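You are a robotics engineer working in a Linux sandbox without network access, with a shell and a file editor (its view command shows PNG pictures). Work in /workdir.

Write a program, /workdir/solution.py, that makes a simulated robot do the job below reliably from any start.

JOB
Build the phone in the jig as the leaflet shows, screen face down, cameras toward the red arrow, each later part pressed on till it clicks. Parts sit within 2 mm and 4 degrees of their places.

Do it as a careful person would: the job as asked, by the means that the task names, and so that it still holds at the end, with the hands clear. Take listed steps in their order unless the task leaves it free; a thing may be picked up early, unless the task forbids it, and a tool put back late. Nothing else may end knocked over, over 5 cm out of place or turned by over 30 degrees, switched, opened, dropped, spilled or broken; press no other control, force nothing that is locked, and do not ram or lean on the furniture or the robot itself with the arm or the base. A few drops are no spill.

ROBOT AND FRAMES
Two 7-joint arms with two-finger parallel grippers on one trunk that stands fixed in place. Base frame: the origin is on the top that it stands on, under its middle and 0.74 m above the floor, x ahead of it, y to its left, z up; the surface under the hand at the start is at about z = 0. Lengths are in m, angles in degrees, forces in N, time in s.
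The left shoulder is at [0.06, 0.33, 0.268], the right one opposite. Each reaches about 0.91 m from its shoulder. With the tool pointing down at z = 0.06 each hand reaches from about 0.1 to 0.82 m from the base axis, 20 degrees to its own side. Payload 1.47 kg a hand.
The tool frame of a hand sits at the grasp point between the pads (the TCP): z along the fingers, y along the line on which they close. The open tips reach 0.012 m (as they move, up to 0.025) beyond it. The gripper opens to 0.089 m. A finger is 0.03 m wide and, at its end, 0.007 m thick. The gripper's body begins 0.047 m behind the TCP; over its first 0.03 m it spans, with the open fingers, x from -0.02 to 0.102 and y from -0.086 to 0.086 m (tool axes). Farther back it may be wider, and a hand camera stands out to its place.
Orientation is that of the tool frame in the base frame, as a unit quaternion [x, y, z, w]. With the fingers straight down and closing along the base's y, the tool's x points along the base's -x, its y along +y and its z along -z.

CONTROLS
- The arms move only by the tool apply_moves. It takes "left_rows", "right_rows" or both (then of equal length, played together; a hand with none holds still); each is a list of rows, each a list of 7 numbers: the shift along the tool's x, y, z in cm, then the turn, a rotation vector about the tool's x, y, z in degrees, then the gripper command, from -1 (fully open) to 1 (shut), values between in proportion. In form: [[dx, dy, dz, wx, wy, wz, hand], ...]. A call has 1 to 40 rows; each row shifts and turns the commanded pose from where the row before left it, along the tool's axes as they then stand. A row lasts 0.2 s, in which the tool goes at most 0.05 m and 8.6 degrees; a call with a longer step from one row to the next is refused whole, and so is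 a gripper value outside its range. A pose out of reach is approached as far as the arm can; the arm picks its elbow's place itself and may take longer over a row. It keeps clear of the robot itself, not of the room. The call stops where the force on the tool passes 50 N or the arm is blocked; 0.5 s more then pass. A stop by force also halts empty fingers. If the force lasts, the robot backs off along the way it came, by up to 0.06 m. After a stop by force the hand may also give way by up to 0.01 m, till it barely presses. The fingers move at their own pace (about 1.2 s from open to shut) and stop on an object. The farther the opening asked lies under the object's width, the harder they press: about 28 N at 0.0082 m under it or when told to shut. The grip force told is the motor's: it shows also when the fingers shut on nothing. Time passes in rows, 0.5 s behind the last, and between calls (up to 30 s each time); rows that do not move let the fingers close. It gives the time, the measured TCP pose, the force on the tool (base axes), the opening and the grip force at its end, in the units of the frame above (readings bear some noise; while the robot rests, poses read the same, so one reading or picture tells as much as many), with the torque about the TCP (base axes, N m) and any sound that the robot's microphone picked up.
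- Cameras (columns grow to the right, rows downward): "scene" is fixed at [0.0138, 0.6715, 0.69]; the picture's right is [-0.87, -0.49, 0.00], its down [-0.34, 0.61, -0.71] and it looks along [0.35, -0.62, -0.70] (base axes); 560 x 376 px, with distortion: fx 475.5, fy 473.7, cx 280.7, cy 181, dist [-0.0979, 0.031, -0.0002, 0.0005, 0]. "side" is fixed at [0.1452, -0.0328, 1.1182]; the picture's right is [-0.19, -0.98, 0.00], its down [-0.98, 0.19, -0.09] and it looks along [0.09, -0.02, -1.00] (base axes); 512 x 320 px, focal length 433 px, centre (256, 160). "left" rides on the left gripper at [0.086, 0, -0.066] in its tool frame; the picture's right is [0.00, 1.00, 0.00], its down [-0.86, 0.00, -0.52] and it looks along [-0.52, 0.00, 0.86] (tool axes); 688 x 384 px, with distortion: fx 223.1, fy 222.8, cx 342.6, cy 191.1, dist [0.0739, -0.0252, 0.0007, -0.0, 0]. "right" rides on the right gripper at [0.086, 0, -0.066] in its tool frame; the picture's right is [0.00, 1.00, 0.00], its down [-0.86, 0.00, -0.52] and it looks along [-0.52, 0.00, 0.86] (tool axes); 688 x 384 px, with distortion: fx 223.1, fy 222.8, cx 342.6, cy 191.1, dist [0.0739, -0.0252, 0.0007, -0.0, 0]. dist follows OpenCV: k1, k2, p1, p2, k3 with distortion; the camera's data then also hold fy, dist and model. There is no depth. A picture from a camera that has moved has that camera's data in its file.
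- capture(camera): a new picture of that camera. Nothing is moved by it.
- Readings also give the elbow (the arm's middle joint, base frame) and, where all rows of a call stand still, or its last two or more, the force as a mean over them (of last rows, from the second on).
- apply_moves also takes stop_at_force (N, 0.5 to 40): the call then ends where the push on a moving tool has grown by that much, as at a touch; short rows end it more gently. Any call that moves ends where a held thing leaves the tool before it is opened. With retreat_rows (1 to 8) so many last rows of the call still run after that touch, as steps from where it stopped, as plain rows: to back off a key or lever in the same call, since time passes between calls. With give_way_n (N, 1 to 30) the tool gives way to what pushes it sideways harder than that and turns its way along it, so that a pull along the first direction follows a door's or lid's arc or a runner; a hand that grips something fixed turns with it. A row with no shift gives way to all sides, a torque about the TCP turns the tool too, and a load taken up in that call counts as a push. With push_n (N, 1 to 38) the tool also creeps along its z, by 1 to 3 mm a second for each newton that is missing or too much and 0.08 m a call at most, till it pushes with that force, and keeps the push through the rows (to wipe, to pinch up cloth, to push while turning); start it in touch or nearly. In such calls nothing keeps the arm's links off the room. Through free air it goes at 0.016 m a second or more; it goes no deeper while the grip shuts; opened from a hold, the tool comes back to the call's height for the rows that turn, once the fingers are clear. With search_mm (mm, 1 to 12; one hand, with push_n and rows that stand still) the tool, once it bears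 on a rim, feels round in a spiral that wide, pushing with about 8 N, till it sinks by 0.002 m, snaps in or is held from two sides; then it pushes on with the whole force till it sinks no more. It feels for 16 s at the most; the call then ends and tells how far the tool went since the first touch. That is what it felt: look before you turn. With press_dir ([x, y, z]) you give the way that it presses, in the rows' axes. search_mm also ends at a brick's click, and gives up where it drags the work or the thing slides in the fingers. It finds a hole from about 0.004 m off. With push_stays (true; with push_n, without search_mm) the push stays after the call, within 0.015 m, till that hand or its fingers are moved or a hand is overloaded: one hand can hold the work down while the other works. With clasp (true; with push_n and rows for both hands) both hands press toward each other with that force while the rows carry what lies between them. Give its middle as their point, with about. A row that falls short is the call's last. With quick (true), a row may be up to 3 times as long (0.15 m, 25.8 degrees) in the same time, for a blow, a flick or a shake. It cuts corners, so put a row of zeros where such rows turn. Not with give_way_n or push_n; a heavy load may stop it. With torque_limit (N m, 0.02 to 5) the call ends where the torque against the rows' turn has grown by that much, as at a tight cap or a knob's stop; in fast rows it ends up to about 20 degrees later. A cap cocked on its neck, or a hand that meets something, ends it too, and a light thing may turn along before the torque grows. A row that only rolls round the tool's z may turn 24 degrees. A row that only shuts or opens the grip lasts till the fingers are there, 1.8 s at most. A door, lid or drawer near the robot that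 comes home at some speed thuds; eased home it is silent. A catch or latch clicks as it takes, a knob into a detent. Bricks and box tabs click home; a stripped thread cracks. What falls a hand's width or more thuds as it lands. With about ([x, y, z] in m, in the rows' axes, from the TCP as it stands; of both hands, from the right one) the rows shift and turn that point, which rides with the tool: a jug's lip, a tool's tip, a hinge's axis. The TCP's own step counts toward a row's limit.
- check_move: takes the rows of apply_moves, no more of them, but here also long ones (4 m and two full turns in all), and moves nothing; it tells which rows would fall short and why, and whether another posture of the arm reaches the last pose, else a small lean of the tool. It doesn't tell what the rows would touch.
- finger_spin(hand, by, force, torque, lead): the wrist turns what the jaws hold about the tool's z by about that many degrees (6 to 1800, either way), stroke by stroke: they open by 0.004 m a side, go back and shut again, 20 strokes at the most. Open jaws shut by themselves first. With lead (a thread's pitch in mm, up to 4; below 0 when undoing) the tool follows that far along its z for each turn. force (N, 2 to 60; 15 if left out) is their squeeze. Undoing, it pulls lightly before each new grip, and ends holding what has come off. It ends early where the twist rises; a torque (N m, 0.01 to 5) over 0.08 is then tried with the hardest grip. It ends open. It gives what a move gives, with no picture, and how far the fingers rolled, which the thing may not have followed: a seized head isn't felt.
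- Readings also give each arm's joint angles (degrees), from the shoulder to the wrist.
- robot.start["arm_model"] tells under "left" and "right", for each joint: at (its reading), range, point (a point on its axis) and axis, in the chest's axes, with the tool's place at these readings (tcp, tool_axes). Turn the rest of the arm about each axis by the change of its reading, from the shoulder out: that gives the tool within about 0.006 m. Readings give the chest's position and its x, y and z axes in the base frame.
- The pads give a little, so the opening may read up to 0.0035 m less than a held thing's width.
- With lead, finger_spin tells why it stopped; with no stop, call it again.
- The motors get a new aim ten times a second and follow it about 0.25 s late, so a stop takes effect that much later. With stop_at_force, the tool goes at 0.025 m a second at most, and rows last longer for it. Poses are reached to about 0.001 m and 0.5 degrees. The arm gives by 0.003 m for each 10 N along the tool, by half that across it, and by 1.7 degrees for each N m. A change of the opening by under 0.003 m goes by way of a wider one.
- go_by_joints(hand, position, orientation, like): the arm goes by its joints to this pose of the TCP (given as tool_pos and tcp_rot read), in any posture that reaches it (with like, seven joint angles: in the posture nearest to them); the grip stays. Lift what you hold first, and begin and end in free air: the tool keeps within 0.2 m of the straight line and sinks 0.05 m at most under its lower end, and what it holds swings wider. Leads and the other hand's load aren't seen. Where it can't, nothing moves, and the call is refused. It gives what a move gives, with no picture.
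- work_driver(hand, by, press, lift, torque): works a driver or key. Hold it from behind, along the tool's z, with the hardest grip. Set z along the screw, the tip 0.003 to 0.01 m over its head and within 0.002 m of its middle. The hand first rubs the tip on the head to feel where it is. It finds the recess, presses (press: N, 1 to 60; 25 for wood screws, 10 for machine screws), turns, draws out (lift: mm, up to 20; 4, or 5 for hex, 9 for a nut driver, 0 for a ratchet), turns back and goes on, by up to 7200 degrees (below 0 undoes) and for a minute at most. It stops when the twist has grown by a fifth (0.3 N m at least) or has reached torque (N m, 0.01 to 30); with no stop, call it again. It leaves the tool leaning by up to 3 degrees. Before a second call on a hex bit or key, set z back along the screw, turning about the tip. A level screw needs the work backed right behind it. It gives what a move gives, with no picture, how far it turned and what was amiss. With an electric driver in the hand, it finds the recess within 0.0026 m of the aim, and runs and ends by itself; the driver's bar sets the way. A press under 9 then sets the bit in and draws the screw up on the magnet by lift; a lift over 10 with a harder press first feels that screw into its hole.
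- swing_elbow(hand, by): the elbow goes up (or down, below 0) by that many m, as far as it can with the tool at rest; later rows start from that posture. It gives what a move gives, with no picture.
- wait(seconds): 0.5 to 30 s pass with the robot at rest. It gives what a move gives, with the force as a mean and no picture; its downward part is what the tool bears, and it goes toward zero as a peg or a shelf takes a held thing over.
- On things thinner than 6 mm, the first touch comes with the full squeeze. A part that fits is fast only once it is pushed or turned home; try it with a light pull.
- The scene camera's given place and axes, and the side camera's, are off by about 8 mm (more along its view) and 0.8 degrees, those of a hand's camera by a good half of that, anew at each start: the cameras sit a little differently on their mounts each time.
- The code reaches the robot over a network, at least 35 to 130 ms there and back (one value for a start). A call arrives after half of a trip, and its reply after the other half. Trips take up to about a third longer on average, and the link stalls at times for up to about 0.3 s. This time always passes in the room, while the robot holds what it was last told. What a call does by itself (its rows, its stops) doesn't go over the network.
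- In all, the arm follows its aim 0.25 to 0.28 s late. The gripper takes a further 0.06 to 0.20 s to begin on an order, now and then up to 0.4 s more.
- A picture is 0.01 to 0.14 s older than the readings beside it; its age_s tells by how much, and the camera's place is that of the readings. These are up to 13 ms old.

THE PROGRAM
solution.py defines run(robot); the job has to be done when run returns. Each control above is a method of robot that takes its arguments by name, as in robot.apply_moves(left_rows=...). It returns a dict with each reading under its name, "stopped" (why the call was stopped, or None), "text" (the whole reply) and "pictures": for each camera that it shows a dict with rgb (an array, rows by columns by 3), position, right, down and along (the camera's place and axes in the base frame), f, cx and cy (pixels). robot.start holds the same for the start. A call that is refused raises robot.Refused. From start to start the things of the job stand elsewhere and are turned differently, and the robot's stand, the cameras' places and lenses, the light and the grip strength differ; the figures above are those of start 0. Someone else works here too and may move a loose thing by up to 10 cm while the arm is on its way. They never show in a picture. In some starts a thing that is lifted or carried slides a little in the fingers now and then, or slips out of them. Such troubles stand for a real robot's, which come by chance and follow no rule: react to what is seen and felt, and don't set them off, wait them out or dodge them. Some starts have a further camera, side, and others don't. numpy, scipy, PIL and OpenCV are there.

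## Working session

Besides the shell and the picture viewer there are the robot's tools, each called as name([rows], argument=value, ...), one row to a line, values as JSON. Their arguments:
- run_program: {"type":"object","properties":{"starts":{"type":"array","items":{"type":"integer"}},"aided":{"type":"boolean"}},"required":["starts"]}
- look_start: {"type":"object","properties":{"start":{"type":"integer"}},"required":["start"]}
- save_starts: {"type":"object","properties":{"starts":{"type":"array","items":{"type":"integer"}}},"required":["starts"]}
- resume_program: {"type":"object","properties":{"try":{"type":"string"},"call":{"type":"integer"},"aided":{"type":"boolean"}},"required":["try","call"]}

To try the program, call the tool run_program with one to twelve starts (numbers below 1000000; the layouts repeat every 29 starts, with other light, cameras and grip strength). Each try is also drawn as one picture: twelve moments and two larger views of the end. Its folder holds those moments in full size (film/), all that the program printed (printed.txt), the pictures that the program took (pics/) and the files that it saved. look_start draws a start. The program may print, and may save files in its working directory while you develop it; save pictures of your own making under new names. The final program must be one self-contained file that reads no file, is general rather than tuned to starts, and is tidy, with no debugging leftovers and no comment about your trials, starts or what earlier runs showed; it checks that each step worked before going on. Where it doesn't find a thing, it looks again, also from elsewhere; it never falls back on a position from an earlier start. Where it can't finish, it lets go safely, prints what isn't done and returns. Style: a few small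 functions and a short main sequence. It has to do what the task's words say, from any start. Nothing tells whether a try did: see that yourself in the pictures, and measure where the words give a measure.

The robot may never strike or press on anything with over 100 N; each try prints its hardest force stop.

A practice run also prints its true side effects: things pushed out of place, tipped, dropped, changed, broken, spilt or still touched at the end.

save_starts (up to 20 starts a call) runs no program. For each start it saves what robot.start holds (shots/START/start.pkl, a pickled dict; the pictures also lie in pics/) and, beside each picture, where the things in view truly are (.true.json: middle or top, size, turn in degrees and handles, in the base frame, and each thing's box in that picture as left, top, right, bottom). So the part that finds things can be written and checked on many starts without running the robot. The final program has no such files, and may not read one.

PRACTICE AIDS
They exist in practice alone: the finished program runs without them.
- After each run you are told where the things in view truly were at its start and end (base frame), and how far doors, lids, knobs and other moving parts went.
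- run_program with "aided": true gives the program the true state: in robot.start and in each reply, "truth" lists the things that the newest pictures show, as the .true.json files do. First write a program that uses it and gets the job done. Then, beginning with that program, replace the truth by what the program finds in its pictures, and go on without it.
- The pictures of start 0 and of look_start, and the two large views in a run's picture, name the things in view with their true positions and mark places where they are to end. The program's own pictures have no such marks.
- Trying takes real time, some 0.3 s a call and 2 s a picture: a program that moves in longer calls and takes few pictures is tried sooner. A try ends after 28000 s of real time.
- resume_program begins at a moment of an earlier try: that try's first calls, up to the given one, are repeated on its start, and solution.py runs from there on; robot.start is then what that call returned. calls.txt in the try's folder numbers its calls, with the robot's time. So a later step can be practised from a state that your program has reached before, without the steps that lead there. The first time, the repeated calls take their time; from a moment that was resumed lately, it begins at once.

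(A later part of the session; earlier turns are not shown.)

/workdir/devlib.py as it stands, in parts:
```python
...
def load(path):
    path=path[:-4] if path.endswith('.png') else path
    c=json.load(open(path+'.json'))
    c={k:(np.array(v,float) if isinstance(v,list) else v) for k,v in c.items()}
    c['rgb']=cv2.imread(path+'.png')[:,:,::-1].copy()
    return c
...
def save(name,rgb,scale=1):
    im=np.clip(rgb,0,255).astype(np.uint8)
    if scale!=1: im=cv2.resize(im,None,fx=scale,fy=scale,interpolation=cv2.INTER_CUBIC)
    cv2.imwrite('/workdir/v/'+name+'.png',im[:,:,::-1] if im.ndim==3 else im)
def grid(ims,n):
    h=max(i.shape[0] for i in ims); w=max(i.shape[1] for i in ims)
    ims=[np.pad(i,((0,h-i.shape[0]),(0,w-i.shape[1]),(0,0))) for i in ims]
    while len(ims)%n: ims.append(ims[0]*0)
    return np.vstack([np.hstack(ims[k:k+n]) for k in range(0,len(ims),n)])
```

```bash
cd /workdir; ls runs/004_start0 runs/004_start0/pics | head -80; head -40 runs/004_start0/printed.txt; head runs/004_start0/calls.txt; python3 - <<'E'
from devlib import *
fs=sorted(glob.glob('runs/004_start0/pics/*_left.png'))
print(fs)
ims=[load(f)['rgb'][::-1,::-1] for f in fs[-21:-6]]
save('a',grid(ims[:6],2),1.2)
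E
```

```text
runs/004_start0:
calls.txt
film
film.png
pics
printed.txt
solution.py

runs/004_start0/pics:
000_left.json
000_left.png
000_right.json
000_right.png
000_scene.json
000_scene.png
000_side.json
000_side.png
002_left.json
002_left.png
004_left.json
004_left.png
006_left.json
006_left.png
008_left.json
008_left.png
011_left.json
011_left.png
013_left.json
013_left.png
015_left.json
015_left.png
017_left.json
017_left.png
020_left.json
020_left.png
022_left.json
022_left.png
024_left.json
024_left.png
026_left.json
026_left.png
029_left.json
029_left.png
031_left.json
031_left.png
033_left.json
033_left.png
037_left.json
037_left.png
039_left.json
039_left.png
041_left.json
041_left.png
043_left.json
043_left.png
046_left.json
046_left.png
048_left.json
048_left.png
/workdir/runs/004_start0 ['.link', 'solution.py', 'printed.txt', 'pics'] 3.13.15 (main, Aug  5 2026, 12:25:43) [GCC 15.3.0] ['Refused', '_answer', '_n', 'start']
left go [0.5753 0.13   0.2371] err [ 0.1 -0.4  0.2] [0.04 0.06 0.11] None [] 1.8 1.39
time: 1.8
left_tool_pos: [0.5754, 0.1296, 0.2373]
left_tcp_rot: [0.001, 0.934, 0.0, 0.358]
left_force: [-0.1, -0.1, 0.4]
left_torque: [0.0, 0.02, 0.0]
left_grip_width: 0.0887
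left_gripper_force: 0.0
left_joint angles: [24.2, -2.0, -2.9, 131.8, -54.6, 17.4, -110.6]
left_elbow: [0.0978, 0.3124, 0.5623]
right_tool_pos: [0.4534, -0.4411, 0.2629]
right_tcp_rot: [0.0, 1.0, 0.0, 0.0]
right_force: [0.1, 0.5, 0.3]
right_torque: [0.0, -0.01, 0.02]
right_grip_width: 0.0887
right_gripper_force: 0.1
right_joint angles: [-66.7, -19.0, 45.4, 124.3, 14.3, 69.8, 152.0]
right_elbow: [0.0707, -0.2573, 0.5558]
left joints allow a turn about the tool's z of: [60.0, -280.0]
chest position: [-0.0001, 0.0001, 0.268]
chest axes: [[1.0, 0.0, 0.0], [0.0, 1.0, 0.0], [0.0, 0.0, 1.0]]
['stopped', 'text', 'taken', 'pictures'] 1.401050329208374
left go [0.5753 0.05   0.2371] err [-0.3  1.   0.4] [0.04 0.06 0.11] None [] 2.9 0.89
['stopped', 'text', 'taken', 'pictures'] 1.3889002799987793
left go [ 0.5753 -0.03    0.2371] err [ 2.2 -0.4  0.8] [-0.23  0.06 -0.28] None [] 3.9 1.06
['stopped', 'text', 'taken', 'pictures'] 1.3356099128723145
left go [ 0.5753 -0.11    0.2371] err [-1.3 -1.3 -1.8] [-0.3   0.06 -0.13] None [] 5.0 1.03
['stopped', 'text', 'taken', 'pictures'] 1.4796123504638672
left go [ 0.5753 -0.19    0.2371] err [-0.7  0.5  0.9] [ 0.25 -0.31  0.02] None [] 6.0 0.93
['stopped', 'text', 'taken', 'pictures'] 1.669875144958496
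left go [ 0.5393 -0.19    0.1657] err [0.4 0.5 0.3] [-0.02 -0.31  0.25] None [] 7.0 0.93
['stopped', 'text', 'taken', 'pictures'] 1.4898765087127686
left go [ 0.5393 -0.11    0.1657] err [-2.1  0.  -0.7] [ 0.47  0.27 -0.06] None [] 8.1 1.06
['stopped', 'text', 'taken', 'pictures'] 1.4931831359863281
left go [ 0.5393 -0.03    0.1657] err [0.  1.  0.2] [-0.08 -0.09 -0.21] None [] 9.2 1.11
['stopped', 'text', 'taken', 'pictures'] 1.3668715953826904
left go [0.5393 0.05   0.1657] err [ 0.8 -1.3  0.4] [-0.39  0.06  0.27] None [] 11.1 1.74
['stopped', 'text', 'taken', 'pictures'] 1.6780169010162354
left go [0.5393 0.13   0.1657] err [-0.5 -1.6  0.6] [0.26 0.27 0.02] None [] 12.2 1.0
1 1.8 s apply_moves
2 1.9 s capture
3 2.9 s apply_moves
4 2.9 s capture
5 3.9 s apply_moves
6 4.0 s capture
7 5.0 s apply_moves
8 5.0 s capture
9 6.0 s apply_moves
10 6.0 s capture
['runs/004_start0/pics/000_left.png', 'runs/004_start0/pics/002_left.png', 'runs/004_start0/pics/004_left.png', 'runs/004_start0/pics/006_left.png', 'runs/004_start0/pics/008_left.png', 'runs/004_start0/pics/011_left.png', 'runs/004_start0/pics/013_left.png', 'runs/004_start0/pics/015_left.png', 'runs/004_start0/pics/017_left.png', 'runs/004_start0/pics/020_left.png', 'runs/004_start0/pics/022_left.png', 'runs/004_start0/pics/024_left.png', 'runs/004_start0/pics/026_left.png', 'runs/004_start0/pics/029_left.png', 'runs/004_start0/pics/031_left.png', 'runs/004_start0/pics/033_left.png', 'runs/004_start0/pics/037_left.png', 'runs/004_start0/pics/039_left.png', 'runs/004_start0/pics/041_left.png', 'runs/004_start0/pics/043_left.png', 'runs/004_start0/pics/046_left.png', 'runs/004_start0/pics/048_left.png']
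```

View /workdir/v/a.png

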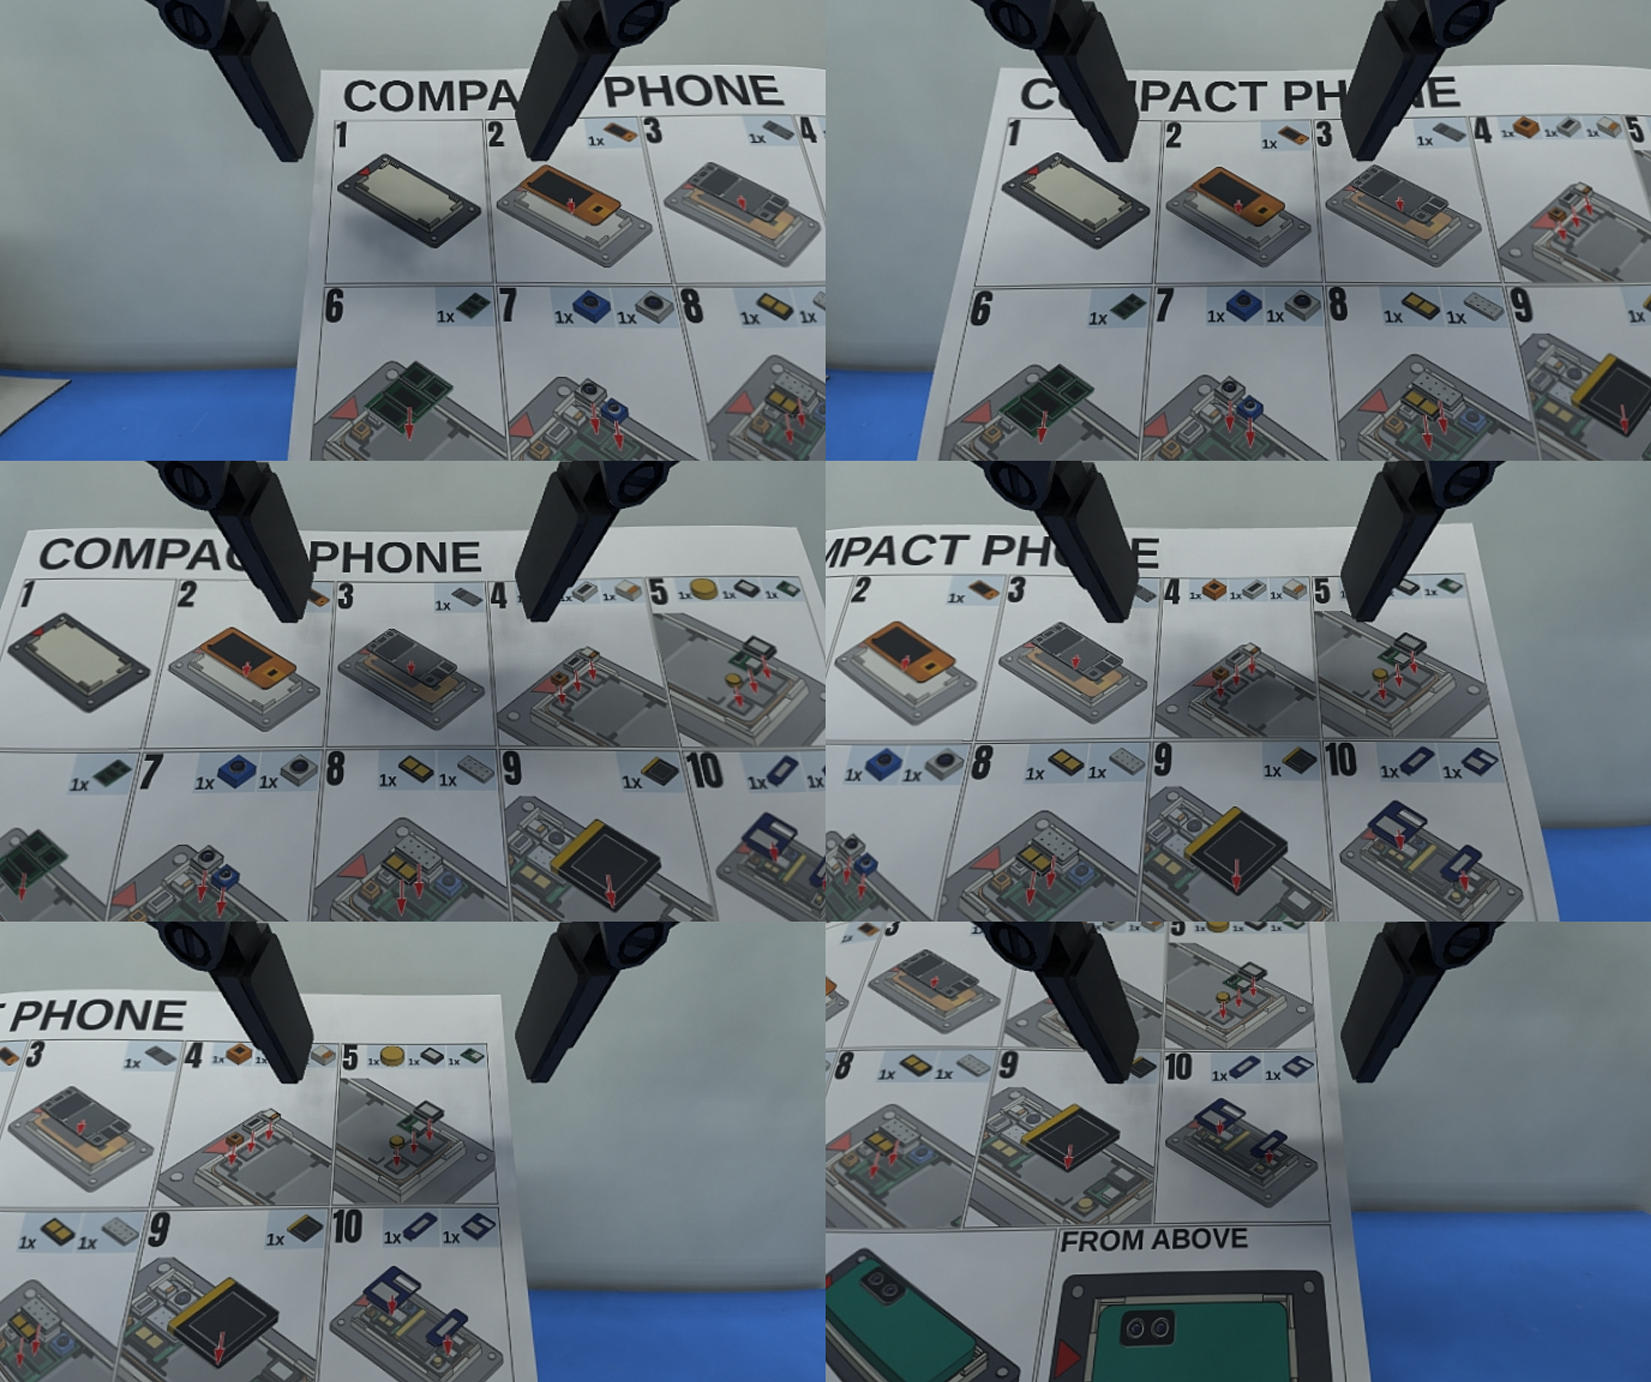

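```bash
cd /workdir; cat runs/004_start0/calls.txt | tr '\n' ';'; python3 - <<'E'
from devlib import *
fs=sorted(glob.glob('runs/004_start0/pics/*_left.png'))
ims=[load(f)['rgb'] for f in fs[-6:]]
save('a',grid(ims[:6],2),1.3)
ims=[load(f)['rgb'][::-1,::-1] for f in fs[-11:-6]]
save('b',grid(ims[:4],2),1.3)
E
```

```text
1 1.8 s apply_moves;2 1.9 s capture;3 2.9 s apply_moves;4 2.9 s capture;5 3.9 s apply_moves;6 4.0 s capture;7 5.0 s apply_moves;8 5.0 s capture;9 6.0 s apply_moves;10 6.0 s capture;11 7.0 s apply_moves;12 7.1 s capture;13 8.1 s apply_moves;14 8.1 s capture;15 9.2 s apply_moves;16 9.3 s capture;17 11.1 s apply_moves;18 11.1 s capture;19 12.2 s apply_moves;20 12.3 s capture;21 13.3 s apply_moves;22 13.3 s capture;23 15.1 s apply_moves;24 15.1 s capture;25 16.3 s apply_moves;26 16.3 s capture;27 17.5 s apply_moves;28 17.5 s capture;29 19.6 s apply_moves;30 19.6 s capture;31 21.4 s apply_moves;32 22.6 s apply_moves;33 22.6 s capture;34 23.6 s apply_moves;35 23.7 s capture;36 25.2 s apply_moves;37 25.3 s capture;38 26.3 s apply_moves;39 26.3 s capture;40 28.9 s apply_moves;41 29.0 s capture;42 30.4 s apply_moves;43 30.4 s capture;
```

View /workdir/v/a.png

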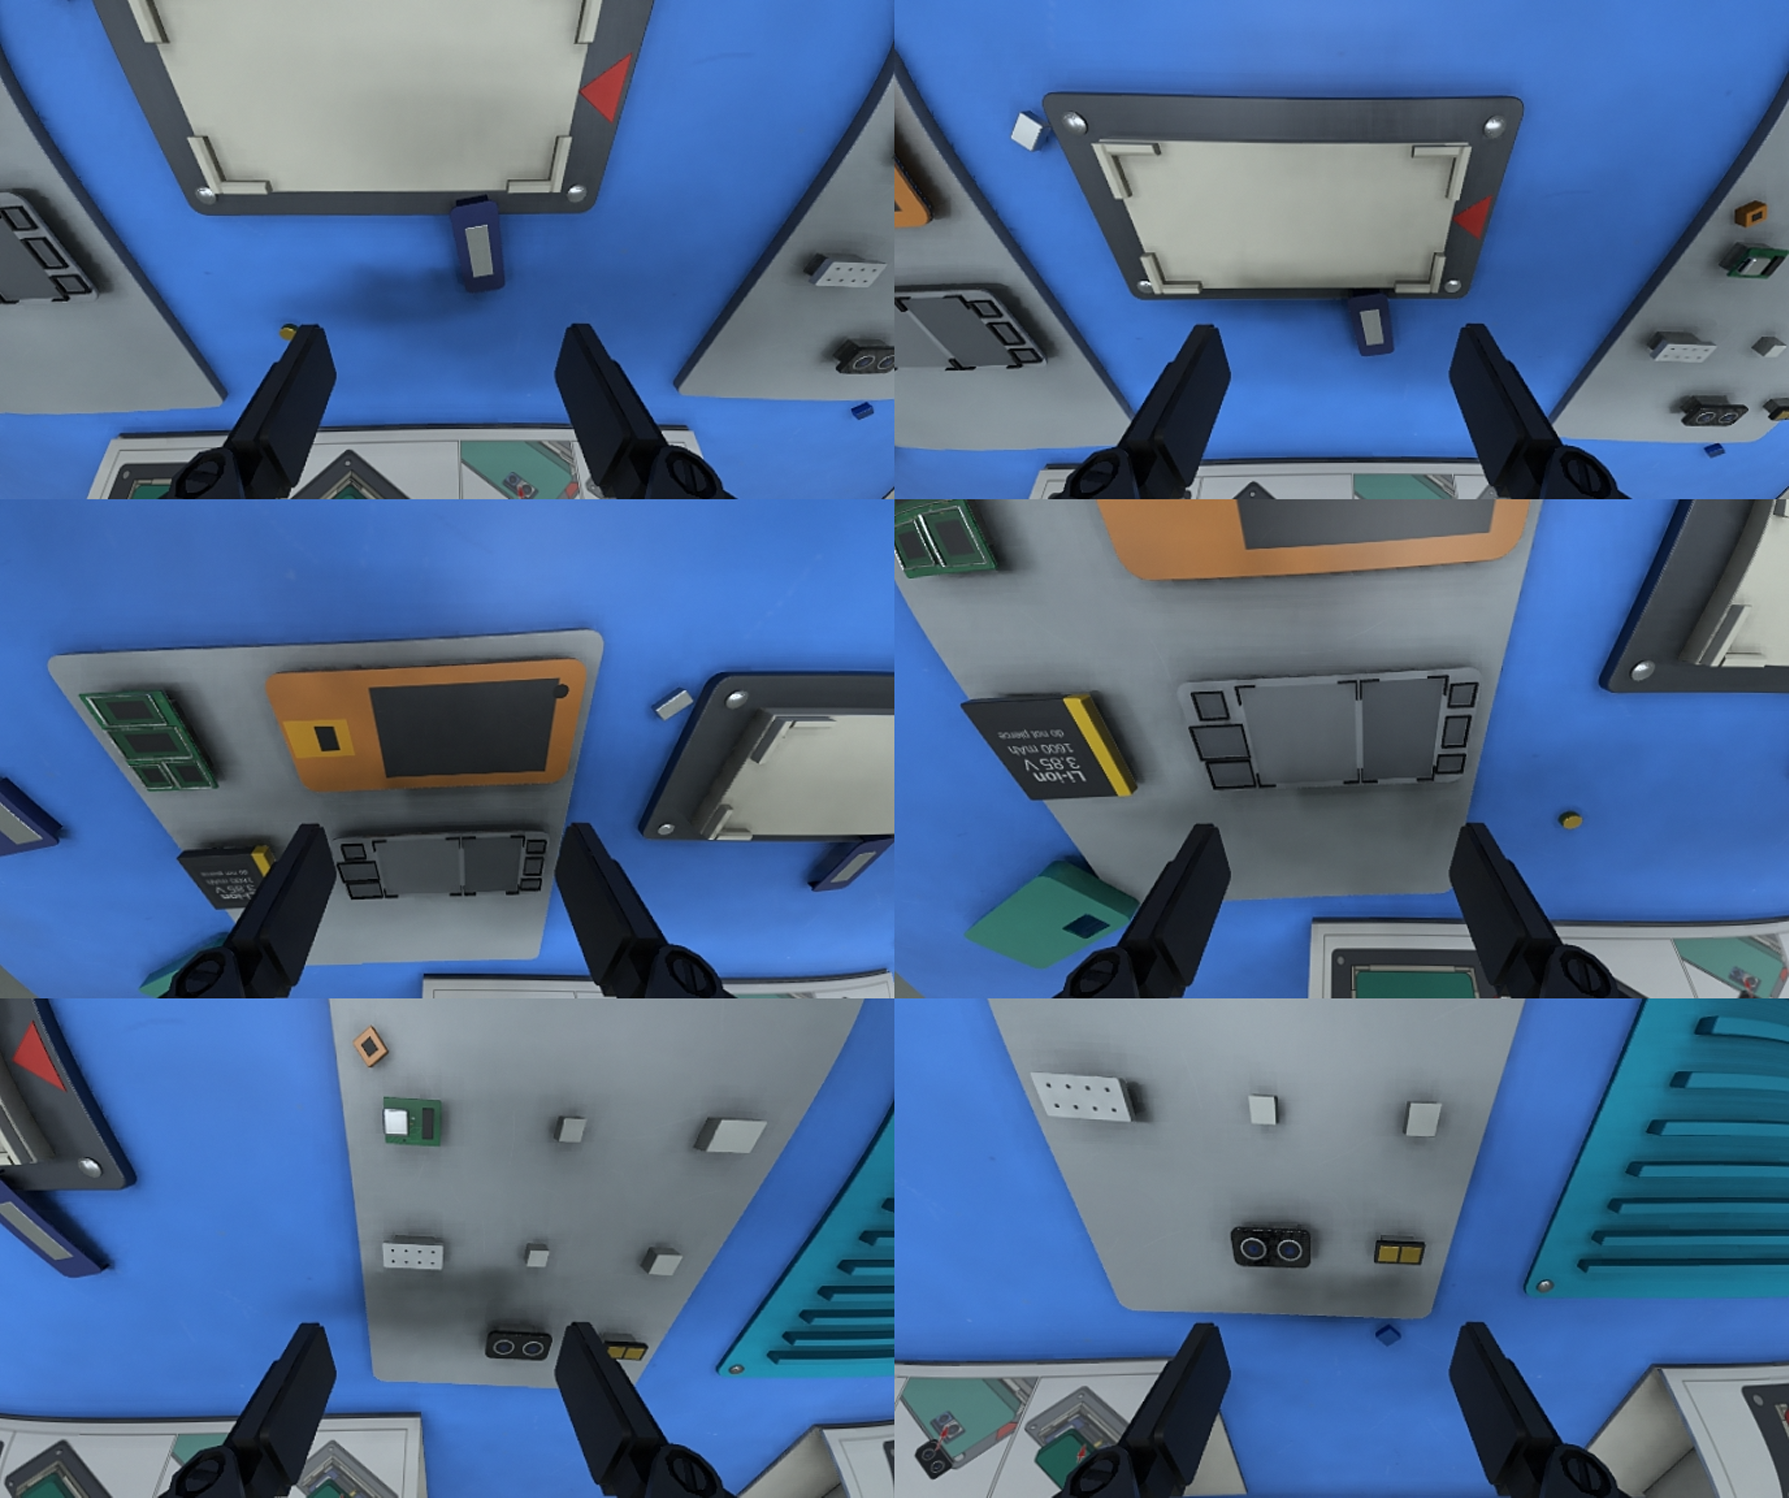

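View /workdir/v/b.png

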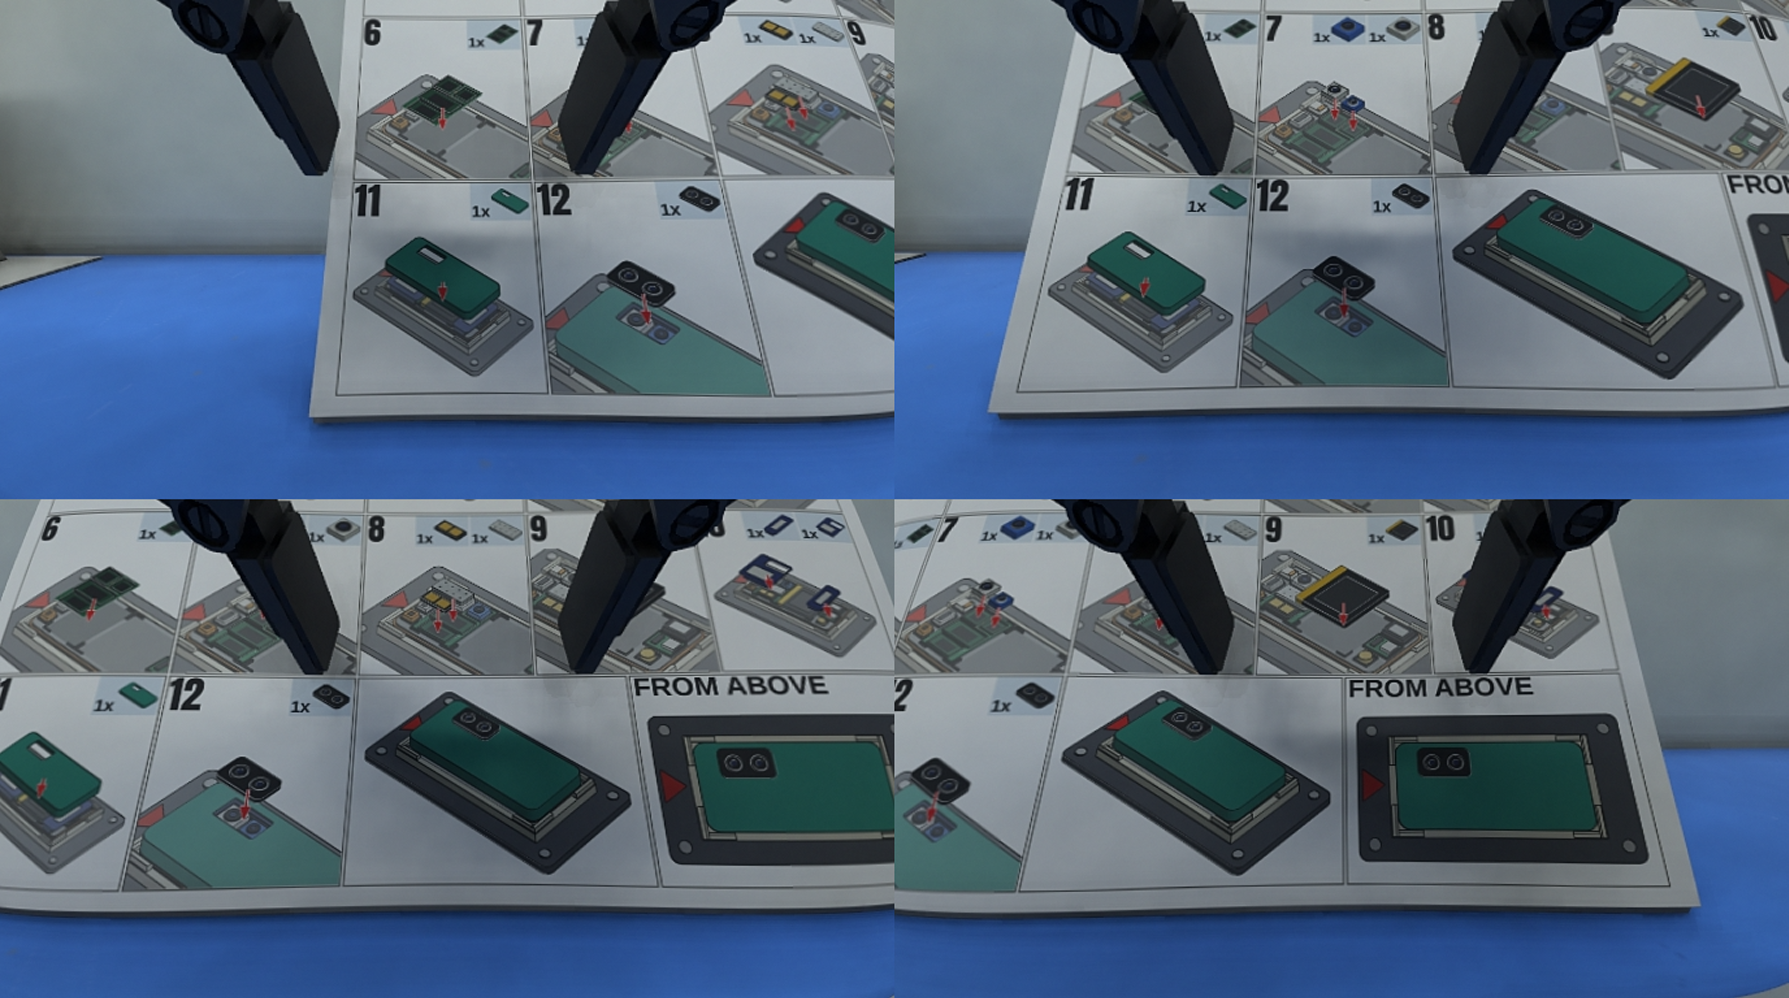

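```bash
cd /workdir; python3 - <<'E'
from devlib import *
ims=[]
for s in range(29):
    out=[]
    for h in ('left','right'):
        c=load(f'shots/{s}/pics/000_{h}'); g=c['rgb'].astype(np.float32).mean(2)
        # edge sharpness at the fingers
        sub=g[235:330,170:260]
        gx=cv2.Sobel(sub,-1,1,0,ksize=1)/2; gy=cv2.Sobel(sub,-1,0,1,ksize=1)/2
        rng=cv2.dilate(sub,np.ones((7,7)))-cv2.erode(sub,np.ones((7,7)))
        m=cv2.dilate(np.hypot(gx,gy),np.ones((3,3)))
        k=rng>60
        sharp=np.percentile((m/np.maximum(rng,1))[k],75)
        noise=np.median(np.abs(g-cv2.blur(g,(3,3))))*1.5
        b=c['rgb'].reshape(-1,3).astype(float); blue=b[(b[:,2]>1.7*b[:,0])&(b[:,2]>b[:,1]*1.3)&(b[:,2]>60)]
        out.append('%s sharp %.2f noise %.2f blue %s'%(h,sharp,noise,np.median(blue,0)))
    print(s,*out)
    ims.append(cv2.resize(load(f'shots/{s}/pics/000_left')['rgb'],(344,192),interpolation=cv2.INTER_AREA))
save('a',grid(ims,5))
E
```

```text
0 left sharp 0.49 noise 1.00 blue [ 55. 101. 175.] right sharp 0.49 noise 0.83 blue [ 66. 111. 184.]
1 left sharp 0.44 noise 1.00 blue [ 77. 128. 208.] right sharp 0.53 noise 0.89 blue [ 69. 110. 175.]
2 left sharp 0.50 noise 0.89 blue [ 77. 121. 183.] right sharp 0.36 noise 0.83 blue [ 75. 119. 182.]
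3 left sharp 0.42 noise 0.94 blue [ 62. 100. 155.] right sharp 0.48 noise 0.94 blue [ 80. 114. 166.]
4 left sharp 0.44 noise 1.00 blue [ 60. 105. 177.] right sharp 0.48 noise 0.78 blue [ 42.  72. 123.]
5 left sharp 0.35 noise 1.06 blue [ 65. 119. 206.] right sharp 0.40 noise 0.89 blue [ 74. 117. 187.]
6 left sharp 0.38 noise 0.94 blue [ 64. 108. 172.] right sharp 0.39 noise 0.89 blue [ 74. 119. 185.]
7 left sharp 0.35 noise 1.06 blue [ 70. 116. 184.] right sharp 0.40 noise 0.83 blue [ 58.  96. 155.]
8 left sharp 0.44 noise 1.00 blue [ 55.  95. 158.] right sharp 0.50 noise 0.94 blue [ 67. 111. 181.]
9 left sharp 0.43 noise 0.94 blue [ 64. 107. 172.] right sharp 0.40 noise 0.78 blue [ 70. 118. 193.]
10 left sharp 0.33 noise 0.83 blue [ 53.  92. 144.] right sharp 0.47 noise 0.89 blue [ 80. 130. 195.]
11 left sharp 0.49 noise 0.94 blue [ 45.  79. 136.] right sharp 0.44 noise 0.83 blue [ 46.  79. 132.]
12 left sharp 0.52 noise 1.00 blue [ 65. 111. 185.] right sharp 0.46 noise 0.83 blue [ 58.  98. 162.]
13 left sharp 0.47 noise 1.11 blue [ 69. 119. 192.] right sharp 0.53 noise 0.94 blue [ 57. 103. 169.]
14 left sharp 0.43 noise 1.06 blue [ 78. 127. 199.] right sharp 0.49 noise 0.94 blue [ 79. 130. 206.]
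15 left sharp 0.48 noise 1.11 blue [ 60.  99. 157.] right sharp 0.52 noise 0.94 blue [ 60. 100. 160.]
16 left sharp 0.45 noise 1.00 blue [ 74. 130. 219.] right sharp 0.43 noise 0.83 blue [ 76. 139. 235.]
17 left sharp 0.49 noise 1.11 blue [ 82. 137. 209.] right sharp 0.44 noise 0.89 blue [ 80. 135. 207.]
18 left sharp 0.35 noise 0.89 blue [ 60. 102. 166.] right sharp 0.53 noise 1.00 blue [ 74. 124. 195.]
19 left sharp 0.35 noise 0.89 blue [ 50.  86. 139.] right sharp 0.54 noise 0.94 blue [ 66. 108. 170.]
20 left sharp 0.49 noise 1.11 blue [ 70. 114. 181.] right sharp 0.35 noise 0.89 blue [ 73. 117. 184.]
21 left sharp 0.49 noise 1.11 blue [ 65. 117. 194.] right sharp 0.44 noise 0.83 blue [ 56. 100. 155.]
22 left sharp 0.41 noise 0.94 blue [ 67. 112. 185.] right sharp 0.45 noise 0.83 blue [ 59.  99. 163.]
23 left sharp 0.47 noise 0.94 blue [ 56.  98. 166.] right sharp 0.43 noise 0.89 blue [ 74. 121. 193.]
24 left sharp 0.38 noise 1.00 blue [ 83. 123. 173.] right sharp 0.43 noise 0.78 blue [ 70. 114. 169.]
25 left sharp 0.47 noise 1.06 blue [ 85. 130. 193.] right sharp 0.53 noise 0.94 blue [ 81. 125. 188.]
26 left sharp 0.43 noise 1.00 blue [ 68. 115. 184.] right sharp 0.48 noise 0.83 blue [ 64. 110. 178.]
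27 left sharp 0.37 noise 1.00 blue [ 74. 121. 186.] right sharp 0.45 noise 0.94 blue [ 76. 120. 184.]
28 left sharp 0.38 noise 1.00 blue [ 64. 110. 184.] right sharp 0.35 noise 0.78 blue [ 52.  91. 149.]
```

View /workdir/v/a.png

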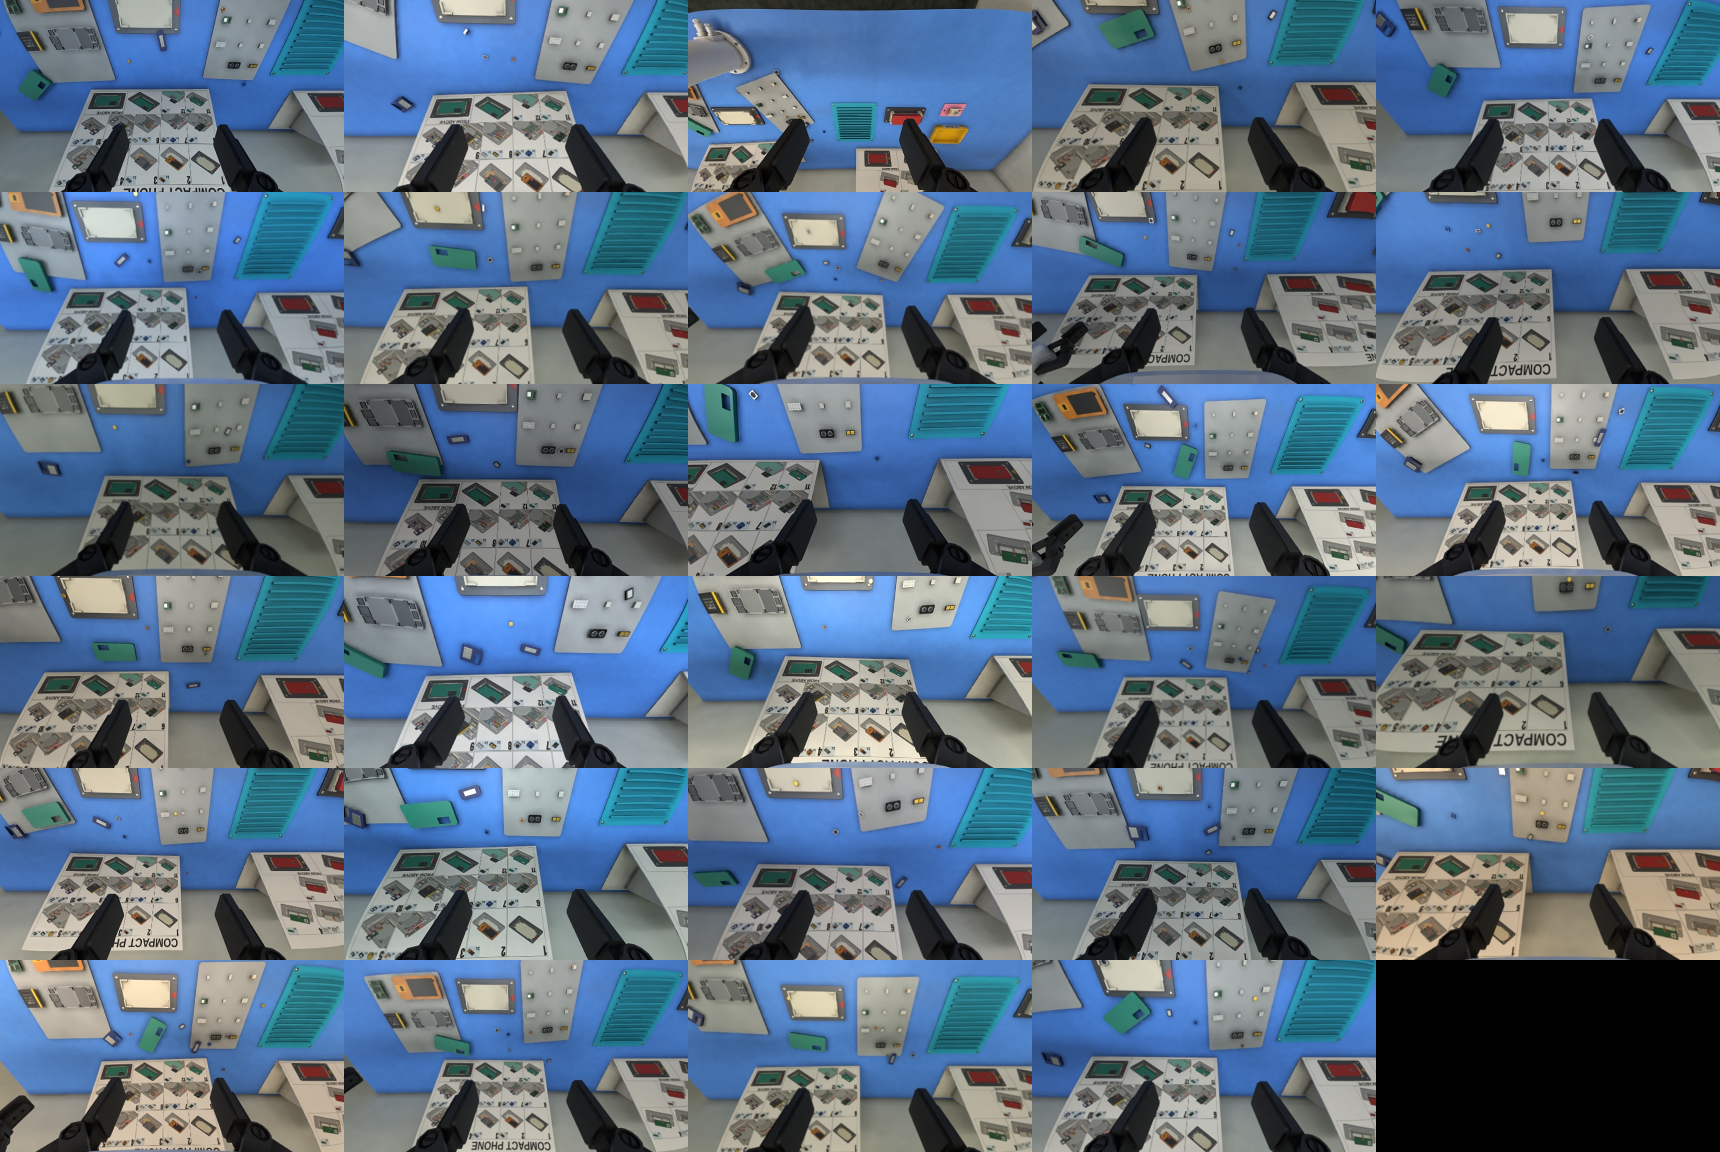

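```bash
cd /workdir; cat > explib.py <<'E'
import numpy as np, time, os, sys, pickle
from scipy.spatial.transform import Rotation as Rot
np.set_printoptions(suppress=True,linewidth=200)
CAM=np.array([0.086,0,-0.066])
def down(yaw=0.0, pitch=0.0):
    return (Rot.from_euler('z',yaw,degrees=True)*Rot.from_euler('y',180-pitch,degrees=True)).as_matrix()
class Arm:
    def __init__(s,robot,h):
        s.robot,s.h=robot,h; s.grip=-1.0; s.read(robot.start); s.shots=[]
    def read(s,r):
        s.p=np.array(r[s.h+'_tool_pos']); s.R=Rot.from_quat(r[s.h+'_tcp_rot']).as_matrix(); s.r=r
    def rows(s,p,R,step=0.045,turn=8,w=None):
        if w is None: w=Rot.from_matrix(s.R.T@R).as_rotvec()
        n=int(max(1,np.ceil(np.linalg.norm(p-s.p)/step),np.ceil(np.degrees(np.linalg.norm(w))/turn)))
        out=[]
        for i in range(n):
            Ri=s.R@Rot.from_rotvec(w*i/n).as_matrix()
            out.append([*(Ri.T@(p-s.p)/n*100),*np.degrees(w/n),s.grip])
        return [[float(v) for v in r] for r in out]
    def go(s,p,R=None,step=0.045,tail=0,**k):
        p=np.array(p,float); R=s.R if R is None else R
        t=time.time()
        r=s.robot.apply_moves(**{s.h+'_rows':s.rows(p,R,step)+[[0,0,0,0,0,0,s.grip]]*tail},**k); s.read(r)
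        print(s.h,'go',p.round(4),'err',((s.p-p)*1000).round(1),np.degrees(Rot.from_matrix(R.T@s.R).as_rotvec()).round(2),r['stopped'],r['time'],round(time.time()-t,2),'F',r[s.h+'_force'],'w',r[s.h+'_grip_width'],r[s.h+'_gripper_force'],[l for l in r['text'].split('\n') if not l.startswith(('left','right','chest','time'))] or '')
        return r
    def shot(s,tag=''):
        r=s.robot.capture(camera=s.h); c=r['pictures'][s.h]; c.update(p=s.p.copy(),R=s.R.copy(),tag=tag,hand=s.h,width=s.r[s.h+'_grip_width'],joints=s.r[s.h+'_joint angles']); s.shots.append(c)
        return c
    def dump(s): pickle.dump(s.shots,open(s.h+'.pkl','wb'))
E
cat > solution.py <<'E'
import sys; sys.path.insert(0,'/workdir')
from explib import *
def run(robot):
    L=Arm(robot,'left')
    J=np.array([0.262,-0.02,0.0])
    p=np.array([0.30,-0.02,0.06])
    L.go(p,down())
    for i in range(2): L.go(L.p,L.R)
    for i in range(3): L.go(p,down())
    for d in ([0.0005,0,0],[0.0005,0.001,0],[0.0005,0.001,-0.0003],[0.005,0,0],[0.0,0,-0.01],[0,0,0]):
        L.go(p+d,down())
    L.go(p+[0.05,0,0.05],down(),tail=2)
    L.go(p,down(),tail=2)
    L.go(p+[0.05,0,0.05],down(),tail=5)
    L.go(p,down(),tail=5)
    L.go(p+[0.05,0,0.05],down(),step=0.01)
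    L.go(p,down(),step=0.01)
    for yaw,pitch,h,a in [(0,0,0.06,0.04),(0,0,0.12,0.02),(0,20,0.12,-0.03),(0,-15,0.06,0.01),(45,0,0.06,0.04),(90,0,0.08,0.02),(90,-15,0.05,0.0),(135,0,0.06,0.04),(180,0,0.06,0.04),(180,0,0.12,0.02),(225,0,0.06,0.04),(270,0,0.08,0.02),(180,0,0.06,0.02),(90,0,0.06,0.02),(0,0,0.06,0.02)]:
        R=down(yaw,pitch); fw=np.array([np.cos(np.radians(yaw)),np.sin(np.radians(yaw)),0])
        L.go(J+fw*a+[0,0,h],R); print(L.r['left_joint angles']); L.shot('jig')
    for g in (-0.5,0,0.5,0.8,1.0):
        L.grip=g; L.go(L.p); L.shot('grip')
    L.dump()
E
```

```text
(no output)
```

run_program(starts=[0])

```text
start 0: the program ran to its end; ended at 55 s after 58 calls; force stops 0; side effects: none; picture: runs/005_start0/film.png
truly, at the start (base frame, m): touch screen middle [0.237, -0.226, 0.014], turned -87.0 degrees; phone chassis middle [0.327, -0.222, 0.015], turned -87.0 degrees; headphone socket middle [0.233, 0.307, 0.016], turned -93.0 degrees; earpiece middle [0.229, -0.119, 0.002], turned 47.0 degrees; selfie camera middle [0.26, 0.175, 0.008], turned 123.0 degrees; port board middle [0.282, 0.188, 0.015], turned -93.0 degrees; loudspeaker middle [0.163, 0.158, 0.002], turned -59.0 degrees; vibration motor middle [0.387, -0.089, 0.002], turned -126.0 degrees; mainboard middle [0.242, -0.343, 0.015], turned -87.0 degrees; wide camera middle [0.19, 0.314, 0.002], turned 151.0 degrees; zoom camera middle [0.468, 0.3, 0.002], turned -47.0 degrees; chip shield middle [0.338, 0.185, 0.015], turned -93.0 degrees; card reader middle [0.4, 0.297, 0.015], turned -93.0 degrees; pouch battery middle [0.332, -0.339, 0.016], turned -87.0 degrees; board cover middle [0.296, -0.467, 0.004], turned -166.0 degrees; speaker cover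 middle [0.329, 0.018, 0.006], turned -79.0 degrees
truly, at the end (base frame, m): touch screen middle [0.237, -0.226, 0.014], turned -87.0 degrees; phone chassis middle [0.327, -0.222, 0.015], turned -87.0 degrees; headphone socket middle [0.233, 0.307, 0.016], turned -93.0 degrees; earpiece middle [0.229, -0.119, 0.002], turned 47.0 degrees; selfie camera middle [0.26, 0.175, 0.008], turned 123.0 degrees; port board middle [0.282, 0.188, 0.015], turned -93.0 degrees; loudspeaker middle [0.163, 0.158, 0.002], turned -59.0 degrees; vibration motor middle [0.387, -0.089, 0.002], turned -126.0 degrees; mainboard middle [0.242, -0.343, 0.015], turned -87.0 degrees; wide camera middle [0.19, 0.314, 0.002], turned 151.0 degrees; zoom camera middle [0.468, 0.3, 0.002], turned -47.0 degrees; chip shield middle [0.338, 0.185, 0.015], turned -93.0 degrees; card reader middle [0.4, 0.297, 0.015], turned -93.0 degrees; pouch battery middle [0.332, -0.339, 0.016], turned -87.0 degrees; board cover middle [0.296, -0.467, 0.004], turned -166.0 degrees; speaker cover middle [0.329, 0.018, 0.006], turned -79.0 degrees
o [ 0.272 -0.02   0.06 ] err [-0.1 -1.2 -0.2] [0.2  0.29 0.26] None 26.5 1.67 F [0.5, 0.3, 0.2] w 0.0887 0.0 
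[44.1, 11.6, 9.7, 132.7, 14.6, 45.9, -137.6]
left go [0.2903 0.0083 0.06  ] err [0.9 0.3 0.4] [-0.08 -0.41 -0.28] None 28.3 1.53 F [0.4, 0.0, 0.7] w 0.0887 0.0 
[49.3, 4.1, 5.0, 143.9, -1.3, 32.2, -79.3]
left go [0.262 0.    0.08 ] err [-1.4  0.6  0.2] [-0.24 -0.08  0.16] None 30.1 1.31 F [0.1, 0.0, -0.6] w 0.0887 0.2 
[51.6, -0.7, 7.0, 145.3, 0.3, 35.5, -31.8]
left go [ 0.262 -0.02   0.05 ] err [0.5 0.  0. ] [-0.06  0.03 -0.17] None 31.2 0.89 F [0.3, 0.8, -0.5] w 0.0887 0.0 
[51.3, 3.6, 9.6, 151.9, 30.4, 13.2, -58.0]
left go [0.2337 0.0083 0.06  ] err [ 0.9 -0.4  0.4] [0.19 0.17 0.13] None 33.0 1.66 F [0.1, 0.0, 0.9] w 0.0887 0.0 
[54.2, -0.9, 7.5, 150.2, -0.3, 30.6, 16.9]
left go [ 0.222 -0.02   0.06 ] err [-1.8 -0.  -1.3] [ 0.11 -0.23 -0.11] None 34.9 1.45 F [-0.3, -1.2, 0.4] w 0.0887 0.1 
[55.7, 2.6, 9.6, 146.2, -0.6, 31.4, 65.9]
left go [ 0.242 -0.02   0.12 ] err [1.3 0.9 0.6] [-0.23 -0.11 -0.  ] None 35.9 0.67 F [-0.1, 0.5, 1.0] w 0.0887 0.0 
[53.7, -5.0, 8.5, 141.8, 1.3, 43.0, 61.3]
left go [ 0.2337 -0.0483  0.06  ] err [ 0.8 -1.2 -0.4] [0.08 0.41 0.08] None 37.7 1.1 F [-0.3, 0.3, -0.4] w 0.0887 0.1 
[55.2, 7.7, 10.1, 139.3, -3.0, 33.4, 112.6]
left go [ 0.262 -0.04   0.08 ] err [-0.7 -0.1  0. ] [-0.08 -0.24 -0.16] None 39.6 1.6 F [-0.2, 0.3, -0.4] w 0.0887 0.1 
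[55.3, 5.0, 6.1, 138.5, -0.8, 36.3, 152.3]
left go [ 0.242 -0.02   0.06 ] err [0.2 1.  0.1] [-0.11 -0.23  0.11] None 42.6 2.53 F [0.3, -0.3, 0.2] w 0.0887 0.0 
[50.0, 3.8, 12.2, 144.5, -1.1, 31.9, 63.0]
left go [0.262 0.    0.06 ] err [-0.3 -0.5 -0.1] [ 0.08 -0.08  0.4 ] None 45.6 2.03 F [-0.7, -0.4, 0.0] w 0.0887 0.0 
[43.2, 2.8, 15.3, 145.8, -1.6, 31.6, -30.5]
left go [ 0.282 -0.02   0.06 ] err [-0.4  1.  -0.6] [ 0.   -0.11  0.  ] None 48.7 2.5 F [-1.6, -0.3, 0.0] w 0.0887 0.0 
[36.3, 7.4, 21.0, 140.4, -5.0, 32.7, -118.7]
left go [ 0.2816 -0.019   0.0594] err [0.1 0.  0. ] [0. 0. 0.] None 49.9 0.77 F [-0.8, -0.8, -0.5] w 0.0668 0.1 
left go [ 0.2817 -0.019   0.0594] err [ 0.   0.  -0.1] [0. 0. 0.] None 51.2 1.08 F [0.2, -0.6, -0.3] w 0.0443 0.1 
left go [ 0.2817 -0.019   0.0593] err [0.2 0.  0.8] [0. 0. 0.] None 52.4 1.02 F [0.6, -0.3, -0.3] w 0.0223 0.2 
left go [ 0.2819 -0.019   0.0601] err [ 0.   0.  -0.1] [0. 0. 0.] None 53.6 0.96 F [-0.2, -0.4, -0.5] w 0.0079 0.1 
left go [ 0.2819 -0.019   0.06  ] err [-0.1  0.   0. ] [0. 0. 0.] None 54.9 0.99 F [0.2, -0.5, 0.0] w 0.0002 22.4
```

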